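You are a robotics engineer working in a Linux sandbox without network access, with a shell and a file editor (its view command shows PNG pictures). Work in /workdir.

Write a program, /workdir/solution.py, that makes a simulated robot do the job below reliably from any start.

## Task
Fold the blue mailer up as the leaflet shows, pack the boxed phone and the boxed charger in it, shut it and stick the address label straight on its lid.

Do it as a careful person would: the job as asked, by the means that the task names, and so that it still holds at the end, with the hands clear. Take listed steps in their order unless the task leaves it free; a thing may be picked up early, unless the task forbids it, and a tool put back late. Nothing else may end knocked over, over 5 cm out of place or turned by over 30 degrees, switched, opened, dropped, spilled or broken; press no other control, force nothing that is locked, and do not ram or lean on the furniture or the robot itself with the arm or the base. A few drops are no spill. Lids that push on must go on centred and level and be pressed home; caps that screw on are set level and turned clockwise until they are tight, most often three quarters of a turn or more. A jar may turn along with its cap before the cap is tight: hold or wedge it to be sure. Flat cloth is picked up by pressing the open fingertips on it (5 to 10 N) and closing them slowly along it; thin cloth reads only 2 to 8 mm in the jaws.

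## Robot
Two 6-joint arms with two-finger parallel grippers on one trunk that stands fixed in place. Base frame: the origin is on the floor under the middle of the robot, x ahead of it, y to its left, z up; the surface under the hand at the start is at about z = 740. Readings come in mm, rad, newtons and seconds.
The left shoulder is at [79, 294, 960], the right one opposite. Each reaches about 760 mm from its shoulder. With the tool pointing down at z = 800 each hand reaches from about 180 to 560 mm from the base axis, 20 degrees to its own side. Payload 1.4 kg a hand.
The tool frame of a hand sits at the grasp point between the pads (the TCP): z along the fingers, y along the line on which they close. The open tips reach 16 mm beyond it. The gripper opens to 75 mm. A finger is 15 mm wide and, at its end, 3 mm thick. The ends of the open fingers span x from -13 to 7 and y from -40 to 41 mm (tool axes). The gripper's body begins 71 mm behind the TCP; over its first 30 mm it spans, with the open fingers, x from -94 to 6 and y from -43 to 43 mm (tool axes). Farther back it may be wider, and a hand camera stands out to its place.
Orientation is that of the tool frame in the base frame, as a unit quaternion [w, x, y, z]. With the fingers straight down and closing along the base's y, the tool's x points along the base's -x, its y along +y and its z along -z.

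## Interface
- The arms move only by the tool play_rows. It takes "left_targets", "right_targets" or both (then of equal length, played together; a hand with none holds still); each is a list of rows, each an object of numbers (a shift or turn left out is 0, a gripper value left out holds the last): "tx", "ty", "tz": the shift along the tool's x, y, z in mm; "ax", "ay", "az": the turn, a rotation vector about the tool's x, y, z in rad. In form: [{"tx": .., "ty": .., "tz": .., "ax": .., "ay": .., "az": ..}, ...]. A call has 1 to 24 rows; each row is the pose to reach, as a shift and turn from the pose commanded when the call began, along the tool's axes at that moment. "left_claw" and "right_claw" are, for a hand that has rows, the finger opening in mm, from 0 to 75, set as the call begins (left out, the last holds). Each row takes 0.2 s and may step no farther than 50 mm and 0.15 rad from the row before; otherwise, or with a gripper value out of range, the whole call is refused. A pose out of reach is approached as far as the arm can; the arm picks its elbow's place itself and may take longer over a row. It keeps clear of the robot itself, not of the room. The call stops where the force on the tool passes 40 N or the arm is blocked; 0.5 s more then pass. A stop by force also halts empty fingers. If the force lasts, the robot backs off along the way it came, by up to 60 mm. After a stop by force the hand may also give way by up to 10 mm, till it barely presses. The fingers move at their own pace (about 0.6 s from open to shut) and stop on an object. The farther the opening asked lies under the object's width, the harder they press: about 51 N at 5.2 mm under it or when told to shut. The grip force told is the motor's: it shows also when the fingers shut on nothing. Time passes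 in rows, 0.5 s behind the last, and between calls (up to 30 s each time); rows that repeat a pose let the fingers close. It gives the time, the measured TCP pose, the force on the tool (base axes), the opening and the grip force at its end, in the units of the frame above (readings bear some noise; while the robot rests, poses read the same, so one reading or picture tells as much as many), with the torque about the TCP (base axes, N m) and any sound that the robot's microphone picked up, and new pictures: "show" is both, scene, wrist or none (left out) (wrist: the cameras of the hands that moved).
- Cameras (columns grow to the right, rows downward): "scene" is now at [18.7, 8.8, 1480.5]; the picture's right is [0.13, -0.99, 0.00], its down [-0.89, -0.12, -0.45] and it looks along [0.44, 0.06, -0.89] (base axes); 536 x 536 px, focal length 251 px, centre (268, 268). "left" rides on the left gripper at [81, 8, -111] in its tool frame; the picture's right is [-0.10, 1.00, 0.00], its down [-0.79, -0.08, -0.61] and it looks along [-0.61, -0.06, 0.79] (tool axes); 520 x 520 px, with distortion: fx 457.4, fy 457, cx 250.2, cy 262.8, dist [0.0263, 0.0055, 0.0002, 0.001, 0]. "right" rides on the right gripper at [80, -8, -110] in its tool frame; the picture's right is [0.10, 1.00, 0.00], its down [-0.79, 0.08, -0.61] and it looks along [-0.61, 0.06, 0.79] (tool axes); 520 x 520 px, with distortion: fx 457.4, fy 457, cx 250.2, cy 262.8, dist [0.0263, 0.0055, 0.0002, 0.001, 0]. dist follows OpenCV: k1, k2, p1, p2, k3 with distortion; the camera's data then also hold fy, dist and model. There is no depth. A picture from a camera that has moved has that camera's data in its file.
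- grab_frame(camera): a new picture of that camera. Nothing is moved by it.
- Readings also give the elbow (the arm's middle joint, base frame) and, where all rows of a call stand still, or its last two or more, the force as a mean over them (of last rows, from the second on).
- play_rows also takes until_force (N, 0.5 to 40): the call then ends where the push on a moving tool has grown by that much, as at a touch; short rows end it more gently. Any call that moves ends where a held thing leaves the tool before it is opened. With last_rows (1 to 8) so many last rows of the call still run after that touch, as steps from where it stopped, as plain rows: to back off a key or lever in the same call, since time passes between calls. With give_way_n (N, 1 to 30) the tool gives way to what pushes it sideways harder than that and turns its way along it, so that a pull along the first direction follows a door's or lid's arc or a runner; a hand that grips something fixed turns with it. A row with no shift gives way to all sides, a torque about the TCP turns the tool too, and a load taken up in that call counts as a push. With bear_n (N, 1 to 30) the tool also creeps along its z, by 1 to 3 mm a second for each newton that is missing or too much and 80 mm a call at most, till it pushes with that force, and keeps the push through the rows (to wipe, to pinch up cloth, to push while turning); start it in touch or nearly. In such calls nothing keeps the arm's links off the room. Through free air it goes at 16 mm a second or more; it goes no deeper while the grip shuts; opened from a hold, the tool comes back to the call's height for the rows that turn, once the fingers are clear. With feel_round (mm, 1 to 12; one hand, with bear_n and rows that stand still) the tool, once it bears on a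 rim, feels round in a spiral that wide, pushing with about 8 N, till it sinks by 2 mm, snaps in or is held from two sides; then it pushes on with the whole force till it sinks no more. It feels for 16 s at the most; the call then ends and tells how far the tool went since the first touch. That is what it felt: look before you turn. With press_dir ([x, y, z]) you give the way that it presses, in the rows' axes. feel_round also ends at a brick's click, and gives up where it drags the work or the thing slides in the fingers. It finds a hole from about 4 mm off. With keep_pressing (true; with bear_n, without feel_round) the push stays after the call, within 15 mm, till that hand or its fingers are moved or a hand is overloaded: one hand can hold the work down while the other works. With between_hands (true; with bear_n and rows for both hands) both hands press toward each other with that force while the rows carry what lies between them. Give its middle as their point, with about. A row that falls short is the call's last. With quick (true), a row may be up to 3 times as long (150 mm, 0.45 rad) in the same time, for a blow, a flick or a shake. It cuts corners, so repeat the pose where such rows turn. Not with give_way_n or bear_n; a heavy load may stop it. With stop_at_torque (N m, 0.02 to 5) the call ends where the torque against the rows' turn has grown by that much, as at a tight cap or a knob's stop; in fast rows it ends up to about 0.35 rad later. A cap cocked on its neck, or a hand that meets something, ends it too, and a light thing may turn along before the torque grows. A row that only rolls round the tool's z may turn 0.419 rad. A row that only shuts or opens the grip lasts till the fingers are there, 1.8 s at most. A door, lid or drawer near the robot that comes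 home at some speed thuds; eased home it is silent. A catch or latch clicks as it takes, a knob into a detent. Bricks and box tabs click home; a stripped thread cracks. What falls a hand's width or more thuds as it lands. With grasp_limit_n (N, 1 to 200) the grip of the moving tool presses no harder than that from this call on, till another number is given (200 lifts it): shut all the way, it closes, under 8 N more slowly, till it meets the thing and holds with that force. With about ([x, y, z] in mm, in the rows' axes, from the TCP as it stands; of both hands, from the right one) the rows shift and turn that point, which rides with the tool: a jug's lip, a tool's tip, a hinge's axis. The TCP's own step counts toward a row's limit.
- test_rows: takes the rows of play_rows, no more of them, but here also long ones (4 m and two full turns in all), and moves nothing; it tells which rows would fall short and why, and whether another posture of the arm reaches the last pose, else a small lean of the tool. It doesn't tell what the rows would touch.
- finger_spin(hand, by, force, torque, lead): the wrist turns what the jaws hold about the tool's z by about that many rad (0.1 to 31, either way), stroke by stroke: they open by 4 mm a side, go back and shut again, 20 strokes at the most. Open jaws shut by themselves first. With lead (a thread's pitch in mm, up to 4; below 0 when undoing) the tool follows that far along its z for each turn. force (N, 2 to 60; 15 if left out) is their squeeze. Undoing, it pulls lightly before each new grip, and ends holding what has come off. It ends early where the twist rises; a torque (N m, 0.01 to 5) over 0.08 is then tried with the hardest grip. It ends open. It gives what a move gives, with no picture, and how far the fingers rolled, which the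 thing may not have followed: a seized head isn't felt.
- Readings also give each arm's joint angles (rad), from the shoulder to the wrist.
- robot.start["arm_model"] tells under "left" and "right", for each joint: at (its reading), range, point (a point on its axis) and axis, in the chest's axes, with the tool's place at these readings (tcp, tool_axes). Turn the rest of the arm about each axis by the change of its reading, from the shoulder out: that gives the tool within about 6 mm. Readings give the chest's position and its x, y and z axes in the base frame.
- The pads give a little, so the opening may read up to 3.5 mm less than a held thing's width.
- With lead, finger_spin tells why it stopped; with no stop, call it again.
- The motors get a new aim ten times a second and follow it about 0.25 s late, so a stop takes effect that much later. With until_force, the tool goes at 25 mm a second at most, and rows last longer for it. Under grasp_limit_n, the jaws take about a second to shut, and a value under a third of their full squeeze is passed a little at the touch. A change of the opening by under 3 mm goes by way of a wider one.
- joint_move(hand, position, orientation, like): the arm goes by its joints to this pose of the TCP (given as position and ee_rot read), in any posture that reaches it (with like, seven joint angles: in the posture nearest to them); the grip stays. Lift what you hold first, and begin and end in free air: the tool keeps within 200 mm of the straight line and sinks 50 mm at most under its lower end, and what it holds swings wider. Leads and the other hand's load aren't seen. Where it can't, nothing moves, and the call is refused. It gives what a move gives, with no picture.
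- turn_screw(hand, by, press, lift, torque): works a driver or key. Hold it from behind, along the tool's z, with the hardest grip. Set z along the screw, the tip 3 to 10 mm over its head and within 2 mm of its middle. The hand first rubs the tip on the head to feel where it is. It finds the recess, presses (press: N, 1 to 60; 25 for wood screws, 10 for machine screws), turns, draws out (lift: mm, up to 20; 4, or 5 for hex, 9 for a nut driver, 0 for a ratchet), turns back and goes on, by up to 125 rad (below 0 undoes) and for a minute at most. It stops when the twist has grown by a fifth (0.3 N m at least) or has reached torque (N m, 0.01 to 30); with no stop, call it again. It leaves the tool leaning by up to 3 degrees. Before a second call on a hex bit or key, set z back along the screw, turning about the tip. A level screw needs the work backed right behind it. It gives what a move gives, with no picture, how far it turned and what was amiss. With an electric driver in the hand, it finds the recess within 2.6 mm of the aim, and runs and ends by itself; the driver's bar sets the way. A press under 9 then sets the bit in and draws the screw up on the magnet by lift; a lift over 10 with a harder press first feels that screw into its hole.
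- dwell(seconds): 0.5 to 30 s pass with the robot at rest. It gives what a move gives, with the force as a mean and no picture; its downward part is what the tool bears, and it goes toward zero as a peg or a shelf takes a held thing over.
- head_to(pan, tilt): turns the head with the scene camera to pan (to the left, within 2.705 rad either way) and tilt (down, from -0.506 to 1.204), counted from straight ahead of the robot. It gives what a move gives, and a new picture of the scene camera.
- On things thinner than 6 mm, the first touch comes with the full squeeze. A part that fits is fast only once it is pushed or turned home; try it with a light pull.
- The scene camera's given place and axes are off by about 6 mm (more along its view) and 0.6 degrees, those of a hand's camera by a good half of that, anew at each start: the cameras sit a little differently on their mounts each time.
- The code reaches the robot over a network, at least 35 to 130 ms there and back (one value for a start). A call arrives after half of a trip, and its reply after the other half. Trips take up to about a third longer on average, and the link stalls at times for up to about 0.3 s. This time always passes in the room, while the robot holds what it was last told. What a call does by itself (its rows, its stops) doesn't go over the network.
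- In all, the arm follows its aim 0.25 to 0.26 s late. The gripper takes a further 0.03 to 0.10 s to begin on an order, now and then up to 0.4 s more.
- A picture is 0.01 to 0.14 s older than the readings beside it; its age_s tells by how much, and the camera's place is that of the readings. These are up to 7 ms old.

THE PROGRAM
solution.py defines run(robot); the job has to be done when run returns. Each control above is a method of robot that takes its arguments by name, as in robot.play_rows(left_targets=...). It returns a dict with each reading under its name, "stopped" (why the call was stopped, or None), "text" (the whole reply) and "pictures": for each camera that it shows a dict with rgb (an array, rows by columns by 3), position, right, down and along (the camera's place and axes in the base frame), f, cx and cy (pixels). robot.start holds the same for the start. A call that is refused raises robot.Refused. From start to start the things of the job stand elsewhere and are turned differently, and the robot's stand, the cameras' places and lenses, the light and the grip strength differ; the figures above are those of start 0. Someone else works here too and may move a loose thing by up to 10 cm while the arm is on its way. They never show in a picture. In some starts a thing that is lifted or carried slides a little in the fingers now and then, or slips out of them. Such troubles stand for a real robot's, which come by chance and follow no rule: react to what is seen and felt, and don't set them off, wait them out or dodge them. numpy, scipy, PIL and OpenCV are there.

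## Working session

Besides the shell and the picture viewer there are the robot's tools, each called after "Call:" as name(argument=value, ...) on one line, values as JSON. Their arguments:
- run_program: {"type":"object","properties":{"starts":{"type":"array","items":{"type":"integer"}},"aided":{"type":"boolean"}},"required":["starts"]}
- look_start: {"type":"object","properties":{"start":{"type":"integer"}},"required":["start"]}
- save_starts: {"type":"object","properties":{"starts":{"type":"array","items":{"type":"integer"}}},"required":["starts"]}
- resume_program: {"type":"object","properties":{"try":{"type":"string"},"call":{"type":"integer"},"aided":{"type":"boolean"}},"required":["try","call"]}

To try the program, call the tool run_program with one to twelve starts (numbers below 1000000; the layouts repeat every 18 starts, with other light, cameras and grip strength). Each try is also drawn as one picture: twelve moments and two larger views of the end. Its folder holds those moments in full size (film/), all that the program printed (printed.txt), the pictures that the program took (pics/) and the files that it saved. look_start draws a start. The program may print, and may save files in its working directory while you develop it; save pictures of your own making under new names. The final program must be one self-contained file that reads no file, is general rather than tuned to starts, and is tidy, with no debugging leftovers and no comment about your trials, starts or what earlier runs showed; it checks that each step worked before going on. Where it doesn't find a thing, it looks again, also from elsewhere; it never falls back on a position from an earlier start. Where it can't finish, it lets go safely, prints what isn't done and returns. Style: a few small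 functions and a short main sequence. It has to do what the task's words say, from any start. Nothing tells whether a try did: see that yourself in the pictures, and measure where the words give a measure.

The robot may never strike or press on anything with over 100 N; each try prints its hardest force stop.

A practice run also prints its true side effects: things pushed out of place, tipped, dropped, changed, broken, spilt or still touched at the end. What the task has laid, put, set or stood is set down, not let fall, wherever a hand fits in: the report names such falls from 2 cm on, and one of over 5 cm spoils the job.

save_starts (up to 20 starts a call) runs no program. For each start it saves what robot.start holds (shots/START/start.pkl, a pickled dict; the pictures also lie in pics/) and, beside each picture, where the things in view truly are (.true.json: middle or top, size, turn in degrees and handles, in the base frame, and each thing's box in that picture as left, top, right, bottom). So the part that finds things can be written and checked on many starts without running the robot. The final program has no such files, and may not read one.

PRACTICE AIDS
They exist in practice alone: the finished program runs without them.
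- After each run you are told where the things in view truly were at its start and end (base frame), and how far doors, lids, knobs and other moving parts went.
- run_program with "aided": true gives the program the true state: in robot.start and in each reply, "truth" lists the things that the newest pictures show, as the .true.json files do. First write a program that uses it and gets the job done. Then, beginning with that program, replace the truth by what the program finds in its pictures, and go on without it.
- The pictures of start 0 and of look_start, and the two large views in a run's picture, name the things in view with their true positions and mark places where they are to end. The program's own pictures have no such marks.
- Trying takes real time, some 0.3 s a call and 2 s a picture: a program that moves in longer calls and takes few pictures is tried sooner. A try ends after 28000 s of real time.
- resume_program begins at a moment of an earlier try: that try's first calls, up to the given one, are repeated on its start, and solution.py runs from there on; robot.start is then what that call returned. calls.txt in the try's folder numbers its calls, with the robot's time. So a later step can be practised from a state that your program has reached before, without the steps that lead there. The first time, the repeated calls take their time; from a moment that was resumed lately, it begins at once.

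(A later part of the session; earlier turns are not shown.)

```bash
cd /workdir; cat src/p3_see.py; cat dev/h.py
```

```text
# ---------------------------------------------------------------- pictures

def camera_frame(picture):
    axes = np.transpose([picture['right'], picture['down'], picture['along']])
    return frame(Rotation.from_matrix(axes).as_matrix(), picture['position'])


def project(picture, points):
    """The pixels of points that are given in the camera's frame."""
    flat = points[..., :2] / np.maximum(points[..., 2:], 1)
    r2 = np.minimum((flat ** 2).sum(-1, keepdims=True), 4)
    k1, k2, p1, p2, k3 = picture.get('dist', np.zeros(5))
    bent = flat * (1 + r2 * (k1 + r2 * (k2 + r2 * k3)) + 2 * flat @ [[p2], [p1]]) + r2 * [p2, p1]
    return bent * [picture['f'], picture.get('fy', picture['f'])] + [picture['cx'], picture['cy']]


def sample(image, pixels):
    return cv2.remap(image, pixels.astype(np.float32), None, cv2.INTER_LINEAR)


def hues(rgb):
    """How blue and how green each pixel is, whatever its brightness."""
    red, green, blue = np.moveaxis(np.log(rgb + 3), -1, 0)
    return blue - red, green - (blue + red) / 2


def table_tint(picture):
    """The hues that the table has in this camera."""
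    grid = np.stack(np.meshgrid(np.arange(150, 700, 8), np.arange(-450, 450, 8), TABLE), -1)[:, :, 0]
    blue, green = hues(sample(picture['rgb'].astype(np.float32), project(picture, apply(inv(camera_frame(picture)), grid))))
    tan = (np.abs(blue + .6) < .25) & (np.abs(green - .07) < .12)
    return (np.median(blue[tan]), np.median(green[tan])) if tan.sum() > 50 else (-.58, .07)


def outline_points():
    """Points round both faces of every panel: the panel, the point, its outward normal, and whose crease it lies on (or 0)."""
    rows = []
    for k, (name, (*_, outline)) in enumerate(PANELS.items()):
        for a, b in zip(outline, np.roll(outline, -1, 0)):
            length = np.linalg.norm(b - a)
            crease = sum(j for j, (other, (parent, point, way, _)) in enumerate(PANELS.items())
                         if name in (other, parent) and np.abs((np.array([a, b]) - point[:2]) @ way[:2]).max() < .1)
            count = round(length / 6)
            rows += [(k, np.r_[a + (b - a) * (i + .5) / count, z], np.r_[a[1] - b[1], b[0] - a[0], 0] / length, crease)
                     for i in range(count) for z in (0, 3)]
    return map(np.array, zip(*rows))


EDGE_PANEL, EDGE_POINT, EDGE_NORMAL, EDGE_CREASE = outline_points()


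def panel_frames(angles):
    return np.array(list(folded(angles).values()))


def carried(frames, points):
    return np.einsum('nij,nj->ni', frames[:, :3, :3], points) + frames[:, :3, 3]


def visible_edges(frames, angles, eye):
    """Which outline points an eye sees, the way in which the blue ends at each, and how plain that edge should be."""
    back = np.linalg.inv(frames)
    eyes = back[:, :3, :3] @ eye + back[:, :3, 3]
    sight = eyes[EDGE_PANEL] - EDGE_POINT
    sight /= np.linalg.norm(sight, axis=1, keepdims=True)
    face, free = Z * np.sign(EDGE_POINT[:, 2:] - 1.5), EDGE_CREASE == 0
    facing, cut = (sight * face).sum(1) > .2, free & ((sight * EDGE_NORMAL).sum(1) > .4)
    bent = np.r_[90, [angles[name] for name in list(PANELS)[1:]]][EDGE_CREASE] > 25
    seen = np.flatnonzero(bent & (facing | cut))
    local = back[:, :3, :3] @ carried(frames[EDGE_PANEL[seen]], EDGE_POINT[seen]).T + back[:, :3, 3:]
    t = (1.5 - local[:, 2]) / (eyes[:, 2:] - local[:, 2] + 1e-9)
    hit = (local + t[:, None] * (eyes[:, :, None] - local))[:, :2]
    crossed = ((hit > BOUNDS[:, 0, :2, None] - 1) & (hit < BOUNDS[:, 1, :2, None] + 1)).all(1)
    crossed[EDGE_PANEL[seen], np.arange(len(seen))] = False
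    hidden, backed = (crossed & (t > .008) & (t < 1)).any(0), (crossed & (t < .008)).any(0)
    plain = np.where(facing[seen], cut[seen] | free[seen] & ~backed, backed)
    return seen[~hidden], np.where(facing[:, None], EDGE_NORMAL, -face)[seen][~hidden], .1 + .9 * plain[~hidden]


class View:
    """A new picture, sorted by colour, with what it takes to tell where its camera truly was."""

    def __init__(self, cell, name):
        self.name, self.picture = name, cell.robot.grab_frame(camera=name)['pictures'][name]
        self.given, start = camera_frame(self.picture), cell.robot.start
        if name in SIDE:
            self.mount = inv(read_tool(start, name)) @ camera_frame(start['pictures'][name])
            self.q, self.way = ik(name, self.given @ inv(self.mount)), cell.arms[name].way
        self.camera = self.placed(cell.arms[name].error if name in SIDE else cell.scene_error)
        self.sort(*table_tint(start['pictures'][name]))

    def placed(self, error):
        if self.name in SIDE:
            return true_tool(self.name, self.q, self.way, error) @ twist(error[-6:]) @ self.mount
        return self.given @ twist(error)

    def sort(self, table_blue, table_green):
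        rgb = cv2.GaussianBlur(self.picture['rgb'].astype(np.float32), (0, 0), .7)
        blue, green = hues(rgb)
        blue, green, light = blue - table_blue, green - table_green, rgb.mean(-1)
        self.table = np.float32((np.abs(blue) < .2) & (np.abs(green) < .1))
        self.card, self.green, self.orange = np.float32([blue > .85, (green > .11) & (blue < .9), blue < -.4])
        grey = (blue > .25) & (blue < .85) & (green < .11)
        self.white = np.float32(grey & (light > np.percentile(light[self.table > 0], 60) if self.table.any() else 0))
        dark = cv2.morphologyEx(np.float32(grey) - self.white, cv2.MORPH_OPEN, np.ones((4, 4)))
        self.arm = cv2.dilate(dark, np.ones((5, 5)))
        excess = rgb[..., 2] - rgb[..., 0] * np.exp(table_blue + .55)
        self.blue = np.float32(np.maximum(excess, excess / 5))

    def plan(self, image, T, count, grain):
        """An image laid out on the x-y plane of frame T, count points either way from its origin."""
        grid = np.stack([*np.mgrid[-count:count + 1, -count:count + 1][::-1] * grain, np.zeros((2 * count + 1,) * 2)], -1)
        return sample(image, project(self.picture, apply(inv(self.camera) @ T, grid)))

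    def match(self, image, solids, guess, reach, turns, grain):
        """The pose near guess at which some convex solids best cover what is positive in an image, and how well (up to 1)."""
        eye, rim = apply(inv(guess), self.camera[:3, 3]), int(np.ceil(8 / grain))
        shadows = [[(eye + (points - eye) * eye[2] / (eye[2] - points[:, 2:]))[:, :2] / grain
                    for points in (solid @ turn(Z, yaw).T for solid in solids)] for yaw in turns]
        half, steps = int(max(np.abs(np.vstack(shadow)).max() for shadow in shadows)) + rim + 1, int(reach / grain)
        plan, best = self.plan(image, guess, half + steps, grain), []
        for yaw, shadow in zip(turns, shadows):
            shape = np.zeros((2 * half + 1,) * 2, np.float32)
            for points in shadow:
                cv2.fillConvexPoly(shape, cv2.convexHull(np.int32((points + half) * 16)), 1, shift=4)
            shape = 2 * shape - cv2.dilate(shape, np.ones((2 * rim + 1,) * 2))
            _, score, _, spot = cv2.minMaxLoc(cv2.matchTemplate(plan, shape / np.abs(shape).sum(), cv2.TM_CCORR))
            best.append((guess @ frame(turn(Z, yaw), [*(np.array(spot) - steps) * grain, 0]), score))
        return max(best, key=lambda option: option[1])

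    def edges(self, T, angles, reach):
        """Seek the card's edges within reach pixels of where they are with the mailer at T, in the camera's frame."""
        frames = panel_frames(angles)
        seen, away, plain = visible_edges(frames, angles, inv(T)[:3, 3])
        spot, outward, onward = (project(self.picture, carried((T @ frames)[EDGE_PANEL[seen]], EDGE_POINT[seen] + step))
                                 for step in (NIL, away, np.cross(EDGE_NORMAL[seen], Z)))
        across = (onward - spot)[:, ::-1] * [1, -1]
        across *= np.sign((across * (outward - spot)).sum(1, keepdims=True)) / (np.linalg.norm(across, axis=1, keepdims=True) + 1e-9)
        keep = np.flatnonzero(((spot > 4) & (spot < len(self.blue) - 5)).all(1))
        if not len(keep):
            return Edges(self, seen[keep], spot[keep], across[keep], 0)
        offsets = np.arange(-reach - 2, reach + 3)
        line = spot[keep, None] + across[keep, None] * offsets[:, None]
        blue, card, arm = (sample(image, line) for image in (self.blue, self.card, self.arm))
        drop = blue[:, :-2] - blue[:, 2:]
        strength = np.maximum(drop, -drop / 2)[:, 1:-1] / (np.maximum(blue[:, :-4], blue[:, 4:]).clip(0) + 10)
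        strength *= (card[:, :-4] > .5) & (arm[:, 2:-2] < .5) & (np.abs(drop[:, 1:-1]) >= np.abs([drop[:, :-2], drop[:, 2:]]).max(0))
        rows, peak = np.arange(len(keep)), (strength * (1 - np.abs(offsets[2:-2]) / (2 * reach + 1))).argmax(1)
        before, top, after = (drop[rows, peak + k] for k in range(3))
        offset = peak - reach + np.clip((after - before) / (2 * (2 * top - before - after) + 1e-9), -.5, .5)
        found = strength[rows, peak] > .15
        support = plain[keep] @ (np.minimum(strength[rows, peak] / .4, 1) - .45 * (arm[:, reach + 2] < .5))
        pixels = spot[keep] + across[keep] * offset[:, None]
        return Edges(self, seen[keep][found], pixels[found], across[keep][found], support)


class Edges:
    """Outline points of the mailer, and the lines in one view on which they were found."""

    def __init__(self, view, seen, pixels, across, support):
        self.view, self.panels, self.points = view, EDGE_PANEL[seen], EDGE_POINT[seen]
        self.pixels, self.across, self.support = pixels, across, support

    def misses(self, frames):
        """By how many pixels the points miss their lines, with the panels at these frames before the camera."""
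        return ((project(self.view.picture, carried(frames[self.panels], self.points)) - self.pixels) * self.across).sum(1)


def improve(misses, x, spread, weight, scale):
    """One robust Gauss-Newton step on x, which is expected to lie within spread of zero."""
    miss, step = misses(x), np.zeros(len(x))
    slopes = np.array([(misses(x + nudge) - miss) / .01 for nudge in np.diag(.01 * spread)])
    for _ in range(6):
        weighted = slopes * weight / (1 + ((miss + step @ slopes) / scale) ** 2)
        step = -np.linalg.solve(weighted @ slopes.T + np.eye(len(x)), weighted @ miss + x / spread)
    return x + step * spread


# ---------------------------------------------------------------- finding things

CAMERA_SPREAD = np.array([1, 1, 1, .002, .002, .002])


def panel_solids(angles):
    return [apply(T, np.c_[outline, np.full(len(outline), 2)]) for T, (*_, outline) in zip(folded(angles).values(), PANELS.values())]


def match_mailer(view, angles, guess, reach, turns):
    return view.match(view.card - view.table, panel_solids(angles), guess, reach, turns, 4)


def match_thing(view, thing, guess, reach, turns, grain):
    image = {'phone': view.green + view.white / 2 - view.table - view.card,
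             'charger': view.white + view.orange - view.green - view.table - view.card,
             'label': 2 * cv2.morphologyEx(view.white, cv2.MORPH_CLOSE, np.ones((3, 3))) - 1}[thing.name]
    corners = np.array([[x, y, z] for x in (-.5, .5) for y in (-.5, .5) for z in (0, 1)]) * thing.size
    return view.match(image, [corners], guess, reach, turns, grain)


def find_thing(view, thing, guess, reach, turned):
    """The pose of a good or the label within reach of a guess, and how well it fits."""
    pose, _ = match_thing(view, thing, guess, reach, range(-turned, turned + 1, 10), 4)
    pose, _ = match_thing(view, thing, pose, 12, range(-12, 13, 3), 2)
    return match_thing(view, thing, pose, 4, range(-3, 4), 1 if view.name == 'scene' else .5)


def find_closely(cell, thing, hand):
    """Find a thing anew with a hand's camera; returns how far it lies from where it was thought to be."""
    pose, score = find_thing(View(cell, hand), thing, thing.pose, 130, 40)
    if score < .4:
        raise Trouble(f'the {thing.name} is not where it was')
    moved, thing.pose = gap(pose, thing.pose) @ [1, 60], pose
    return moved


def find_room(cell, view):
    """Measure the table's corner, its front edge and the foot of the leaflet that stands across the corner."""
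    middle = on_table(*cell.mailer.pose[:2, 3])
    plan = view.plan(view.table + view.card, middle, 130, 5) > .5
    plan = cv2.morphologyEx(cv2.morphologyEx(np.uint8(plan), cv2.MORPH_CLOSE, np.ones((3, 3))), cv2.MORPH_OPEN, np.ones((7, 7)))
    parts = cv2.connectedComponents(plan)[1]
    y, x = (np.array(np.nonzero(parts == parts[130, 130])) - 130) * 5 + middle[1::-1, 3:]
    left, right = np.percentile(x + y, 99.8), np.percentile(x - y, 99.8)
    cell.corner, cell.front = ((left + right) / 2, (left - right) / 2), np.percentile(x, 1)
    cell.leaflet = np.median([x[np.abs(y - cell.corner[1] - side) < 10].max() for side in range(-100, 101, 20)])


def track(cell, views, doubt=()):
    """The mailer's pose and angles that fit the views best; the angles in doubt are sought over their whole range."""
    def state(x):
        pose = start @ frame(turn(Z, x[2]), [*x[:2], 0])
        cameras = [inv(view.camera @ twist(nudge)) @ pose for view, nudge in zip(views, x[len(own):].reshape(-1, 6))]
        return pose, {name: angle + change for (name, angle), change in zip(angles.items(), x[3:])}, cameras

    def seek(x, reach, changes={}):
        _, now, cameras = state(x)
        return [view.edges(T, {**now, **changes}, reach if view.name == 'scene' else 3 * reach - 2) for view, T in zip(views, cameras)]

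    def misses(x, edges):
        _, now, cameras = state(x)
        frames = panel_frames(now)
        return np.concatenate([found.misses(T @ frames) for found, T in zip(edges, cameras)])

    def refine(x, reaches):
        for reach in reaches:
            edges = seek(x, reach)
            x = improve(lambda x: misses(x, edges), x, spread, .3, reach / 2)
        return x

    angles = dict(cell.angles)
    start = match_mailer(views[0], angles, cell.mailer.pose, 120, range(-40, 41, 4))[0]
    own = [10, 10, 3] + [10 if name in doubt else 3 if angle else .01 for name, angle in angles.items()]
    spread = np.r_[own, np.tile(CAMERA_SPREAD, len(views))]
    x = refine(0 * spread, (4, 3))
    for k, name in enumerate(angles, 3):
        if name in doubt:
            angles[name], x[k] = max(range(-15, 125, 5), key=lambda angle: sum(found.support for found in seek(x, 2, {name: angle}))), 0
    pose, angles, _ = state(refine(x, (3, 2, 2)))
    return pose, {name: round(angle, 1) for name, angle in angles.items()}


def stand_by(cell, hand):
    """Take a hand to where its camera sees the mailer from the side, out of the other hand's way."""
    s, target, space = SIDE[hand], cell.mailer.pose[:3, 3] + [15, 0, 45], Space(cell, hand, 75)
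    options = sorted(((yaw, to_x, to_y, far) for yaw in (-95, -80, -65, -45, -20, 10) for to_x in (0, -15, -30) for to_y in (22, 10, -5)
                      for far in (420, 360, 300)), key=lambda option: np.abs(np.subtract(option, (-95, 0, 22, 420))) @ [1, 1, 2, 1])
    poses = (aim_camera(hand, target, tilt(yaw * s, to_x, to_y * s), far) for yaw, to_x, to_y, far in options)
    T = next((T for T in poses if space.ease([T]) > 8), cell.arms[hand].goal)
    if gap(T, cell.arms[hand].goal)[0] > 15 or cell.arms[hand].width < 70:
        travel(cell, hand, T, 75)


def look(cell, doubt=()):
    """Find the mailer and its angles anew, with the head's camera and those of the free hands."""
    free = [hand for hand in SIDE if not cell.held or hand != cell.held[0]]
    for hand in sorted(free, key=lambda hand: cell.arms[hand].goal[2, 3]):
        stand_by(cell, hand)
    cell.mailer.pose, cell.angles = track(cell, [View(cell, name) for name in ['scene', *free]], doubt)


def approach(hand, T, jaws):
    """Go to a pose near a thing, and make sure that nobody has moved the thing meanwhile."""
    cell, before = hand.cell, hand.thing.pose
    hand.travel(T, jaws)
    if hand.thing is cell.mailer and not cell.held:
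        pose = track(cell, [View(cell, 'scene'), View(cell, hand.name)])[0]
        if gap(pose, before) @ [1, 100] > 10:
            cell.mailer.pose = pose
            raise Trouble('the mailer has moved')


# ---------------------------------------------------------------- calibration

def calibration_poses(cell, hand, count=10):
    """Poses of a hand over the working place, as unlike as can be, from which its camera sees much of the flat blank."""
    start, s, chance = cell.robot.start, SIDE[hand], np.random.default_rng(0)
    mount, space = inv(read_tool(start, hand)) @ camera_frame(start['pictures'][hand]), Space(cell, hand, 75)
    outline, good = apply(cell.mailer.pose, EDGE_POINT[EDGE_CREASE == 0][::2]), []
    for yaw, to_x, to_y, x, y, z in chance.uniform([-100, -30, -15, -100, -100, 70], [100, 20, 45, 100, 200, 190], (700, 6)):
        T = at(apply(cell.place, [x, y * s, z]), tilt(yaw * s, to_x, to_y * s))
        u, v = project(start['pictures'][hand], apply(inv(T @ mount), outline)).T
        shown = ((np.abs(u - 260) < np.where(v < 190, 240, 90)) & (v > 20) & (v < 390)).sum()
        if shown > 50 and margin(hand, T) > .15 and space.room(ik(hand, T)).min() > 20:
            good.append((shown, T))
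    poses = [T for _, T in sorted(good, key=lambda option: -option[0])[:max(40, len(good) // 2)]]
    joints, chosen = np.array([ik(hand, T) for T in poses]) * [2, 2, 2, 1.5, 1.5, 1], [0]
    while len(chosen) < count:
        chosen.append(cdist(joints, joints[chosen]).min(1).argmax())
    return sorted((poses[k] for k in chosen), key=lambda T: ik(hand, T)[5])


def settle_view(view, T, reaches):
    """Move one view's camera until the flat blank's outline fits; returns the edges and their median miss."""
    flat, x = dict.fromkeys(PANELS, 0), np.zeros(6)
    frames = panel_frames(flat)
    for reach in reaches:
        edges = view.edges(twist(x) @ T, flat, reach)
        x = improve(lambda x: edges.misses(twist(x) @ T @ frames), x, 20 * CAMERA_SPREAD, .2, max(1, reach / 4))
    return edges, np.median(np.abs(np.r_[edges.misses(twist(x) @ T @ frames), 9]))


def calibrate(cell, views):
    """Fit the arms' errors, the head camera's and the blank's pose to views of the flat blank."""
    def state(x):
        errors = dict(zip(('left', 'right', 'scene', 'blank'), np.split(x, np.cumsum([len(ERROR_SPREAD)] * 2 + [6]))))
        errors.update({hand: errors[hand] + ERROR_MEAN for hand in SIDE})
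        return errors, start @ frame(turn(Z, x[-1]), [*x[-3:-1], 0])

    def misses(x):
        errors, pose = state(x)
        return np.concatenate([found.misses(inv(found.view.placed(errors[found.view.name])) @ pose @ frames) for found in edges])

    start, frames = cell.mailer.pose, panel_frames({})
    spread = np.r_[ERROR_SPREAD, ERROR_SPREAD, 4, 4, 6, .008, .008, .008, 10, 10, 2] + 1e-9
    x = 0 * spread
    fits = [settle_view(view, inv(view.camera) @ match_mailer(view, {}, start, 60, range(-9, 10, 3))[0],
                        (3, 2, 2) if view.name == 'scene' else (20, 12, 8, 5, 3)) for view in views]
    for scales in ((30, 6, 2), (1.5, 1)):
        edges = [found for found, miss in fits if miss < .6 and len(found.pixels) > 30]
        weight = np.concatenate([np.full(len(found.pixels), (30 if found.view.name == 'scene' else 8) / len(found.pixels)) for found in edges])
        for scale in scales:
            x = improve(misses, x, spread, weight, scale)
        errors, pose = state(x)
        fits = [settle_view(view, inv(view.placed(errors[view.name])) @ pose, (2, 2) if view.name == 'scene' else (6, 3, 3)) for view in views]
    cell.mailer.pose, cell.scene_error = pose, errors['scene']
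    for hand, arm in cell.arms.items():
        arm.error = errors[hand]
        arm.goal = true_tool(hand, arm.goal_q, arm.way, arm.error)
    return np.median(np.abs(misses(x))), len(edges)
# ---- dev harness (options set above: UNTIL, RESUME, TRUTH, ...)
import sys, os, pickle, time, traceback, copy
np.set_printoptions(precision=1, suppress=True, linewidth=250)
OPT = lambda k, d=None: globals().get(k, d)
LOG = open('log.txt', 'w', buffering=1)
def log(*a): print(*a, file=LOG)
AB = {'front wall':'F','back wall':'B','lid':'Lid','tuck flap':'Tk','left front ear':'lfe','right front ear':'rfe','left back ear':'lbe','right back ear':'rbe','left outer wall':'lo','left wall top':'lt','left inner wall':'li','right outer wall':'ro','right wall top':'rt','right inner wall':'ri','left lid wing':'lw','right lid wing':'rw'}
KEY = {'front wall':'front','back wall':'back','lid':'lid','tuck flap':'tuck',**{f'{h} {a}':(b,s) for h,s in SIDE.items() for a,b in (('front ear','front ear'),('back ear','back ear'),('outer wall','outer'),('wall top','top'),('inner wall','inner'),('lid wing','wing'))}}
SHORT = {KEY[k]: v for k, v in AB.items()}
def show(A): return ' '.join(f'{SHORT[k]}={v:.0f}' for k, v in A.items() if abs(v) > 1.5)
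class Spy:
    def __init__(s, robot):
        s.r, s.n, s.start, s.Refused, s.T, s.fresh, s.cell, s.clock = robot, 0, robot.start, robot.Refused, {}, {}, None, 0
        s.note(robot.start)
    def note(s, r):
        s.fresh = {t['name']: t for t in r.get('truth', [])}; s.T.update(s.fresh); s.clock = r.get('clock', s.clock)
    def __getattr__(s, name):
        def f(**kw):
            try: r = getattr(s.r, name)(**kw)
            except s.Refused as e: s.n += 1; log('   REFUSED', s.n, name, e); raise
            s.n += 1; s.note(r); s.last = r
            extra = [l for l in r['text'].split('\n') if not l.startswith(('left_', 'right_', 'chest', 'head', 'clock', 'taken', 'stops so')) and 'joints allow' not in l]
            if extra: log('   !', s.n, extra)
            return r
        return f
    def angles(s): return {KEY[n[12:]]: t['now'] for n, t in s.T.items() if n[12:] in KEY and n.startswith('blue')}
    def pose(s):
        m = s.T.get('blue mailer')
        if not m: return None
        P, Q = [(0, 0)], [m['centre'][:2]]
        for n, p in (('front wall', (-51.6, 0)), ('back wall', (51.6, 0)), ('left outer wall', (0, 93.2)), ('right outer wall', (0, -93.2))):
            if 'blue mailer ' + n in s.fresh: P.append(p); Q.append(s.fresh['blue mailer ' + n]['pivot'][:2])
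        P, Q = np.array(P, float), np.array(Q, float); a = m['yaw'] + 90; H = (P - P.mean(0)).T @ (Q - Q.mean(0))
        if len(P) > 3: a = np.degrees(np.arctan2(H[0, 1] - H[1, 0], H[0, 0] + H[1, 1]))
        return on_table(*(Q.mean(0) - turn(Z, a)[:2, :2] @ P.mean(0)), a)
    def state(s):
        M = s.pose()
        return '' if M is None else f"M[{M[0,3]:.0f} {M[1,3]:.0f} {heading(M):.1f}]" + (f" t{s.T['blue mailer']['tilt']:.0f}" if s.T['blue mailer']['tilt'] > .5 else '') + ' ' + show(s.angles())
def caller():
    names = [f.name + ':' + str(f.lineno) for f in traceback.extract_stack() if f.name not in ('move', 'play', 'go', 'logged', '_move', 'caller', '<lambda>', 'traced') and f.filename == __file__]
    return '/'.join(n.split(':')[0] for n in names[-2:-1]) + '/' + names[-1]
_move = Rig.move
def logged(cell, paths, **kw):
    try: _move(cell, paths, **kw)
    finally:
      for hand in paths:
        a = cell.arms[hand]; dump('servo.pkl', (cell.robot.n, hand, caller(), a.goal_q, a.q, ik(hand, a.aim), a.way, a.wrench, kw, cell.robot.last[hand + '_contact_force']))
        M = inv(cell.mailer.pose); p, g = apply(M @ a.pose, 16 * Z), apply(M @ a.goal, 16 * Z)
        log(f'{cell.robot.n:3d} {caller():28s} {hand[0]} {p} e{p-g} w{a.width:.0f} g{a.grip:.0f} r{np.linalg.norm(cell.robot.last[hand+"_contact_force"]):.0f} |', cell.robot.state())
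        if OPT('FILM') and any(k in caller() for k in FILM): cell.robot.grab_frame(camera='scene'); cell.robot.grab_frame(camera=hand)
Rig.move = logged
def dump(name, data):
    with open(name, 'ab') as f: pickle.dump(data, f)
def bare(view):
    v = copy.copy(view); v.__dict__ = {k: x for k, x in view.__dict__.items() if k in ('name', 'picture', 'given', 'mount', 'q', 'way', 'camera', 'tint')}
    return v.__dict__
def pose_err(P, M): return f'[{P[0,3]-M[0,3]:.1f} {P[1,3]-M[1,3]:.1f} {heading(P)-heading(M):.1f}]'
_track = track
def track(cell, views, doubt=()):
    t = time.process_time(); rob = cell.robot; pose, A = _track(cell, views, doubt); TA, TM = rob.angles(), rob.pose()
    dump('looks.pkl', dict(n=rob.n, views=[bare(v) for v in views], pose=cell.mailer.pose, angles=dict(cell.angles), doubt=list(doubt), TA=TA, TM=TM, T=rob.T, held=cell.held, arms={h: a.shape for h, a in cell.arms.items()}))
    if TM is None: log(f'{rob.n:3d}   TRACK', pose[:2, 3], f'{heading(pose):.1f}', show(A)); return pose, A
    log(f'{rob.n:3d}   TRACK {[v.name[0] for v in views]} err', pose_err(pose, TM), ' '.join(f'{SHORT[k]}:{A[k]:.0f}/{v:.0f}' for k, v in TA.items() if abs(A[k] - v) > 3 or k in doubt), f'({time.process_time()-t:.1f}s)')
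    if OPT('TRUTH'):
        A = {**A, **TA}
        if gap(pose, TM) @ [1, 100] > 9 or TRUTH > 1: pose = TM
    return pose, A
_calibrate = calibrate
def calibrate(cell, views):
    t = time.process_time(); dump('cal.pkl', dict(views=[bare(v) for v in views], pose=cell.mailer.pose, TM=cell.robot.pose(), start=cell.robot.start))
    r = _calibrate(cell, views); TM = cell.robot.pose()
    log('    CAL', r, TM is not None and pose_err(cell.mailer.pose, TM), f'({time.process_time()-t:.1f}s)'); return r
def keep(cell, k, what):
    rob = cell.robot; cell.robot = None
    dump('states.pkl', dict(k=k, what=what, n=rob.n, cell=pickle.dumps(cell.__dict__ | dict(arms={h: a.__dict__ for h, a in cell.arms.items()}, mailer=cell.mailer.__dict__, label=cell.label.__dict__, goods=[g.__dict__ for g in cell.goods])), T=rob.T, start=rob.start if k == 0 or OPT('RESUME') else None))
    cell.robot = rob
def records(path):
    with open(path, 'rb') as f:
        while f.peek(1): yield pickle.load(f)
def restore(rob):
    all_ = list(records(f'/workdir/runs/{RESUME[0]}/states.pkl')); st = [s for s in all_ if s['n'] == RESUME[1]][-1]
    rob.start, rob.n, rob.T = all_[0]['start'], st['n'], st['T']; cell = Cell(rob); d = pickle.loads(st['cell'])
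    for h, a in d.pop('arms').items(): cell.arms[h].__dict__.update(a)
    for t, x in zip([cell.mailer, cell.label, *cell.goods], [d.pop('mailer'), d.pop('label'), *d.pop('goods')]): t.__dict__.update(x)
    cell.__dict__.update(d); return cell, st['k']
class Enough(Exception): pass
_let_go = let_go
def let_go(cell):
    log('   TROUBLE', repr(sys.exc_info()[1])); _let_go(cell)
def run(robot):
    rob = Spy(robot); t0 = time.time(); what = 'prepare'
    cell, first = restore(rob) if OPT('RESUME') else (Cell(rob), -1)
    try:
        if first < 0: prepare(cell)
        if OPT('experiment'): keep(cell, max(first, 0), 'exp'); log('=== exp', rob.n); experiment(cell); raise Enough
        for k, (what, *task) in enumerate(job(cell)):
            if k < first: continue
            keep(cell, k, what); log(f'=== {k} {what} (call {rob.n}, clock {rob.clock:.0f}, real {time.time()-t0:.0f}, cpu {time.process_time():.0f})', rob.state())
            if k == OPT('UNTIL'): raise Enough
            step(cell, what, *task, **({'tries': TRIES} if OPT('TRIES') else {}))
        what = 'END'
    except Enough: pass
    except Exception as e:
        log(traceback.format_exc()); what += ' FAILED ' + repr(e)
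    keep(cell, 99, 'stop'); log('=== stop', what, rob.state()); print(what, rob.n, rob.state())
```

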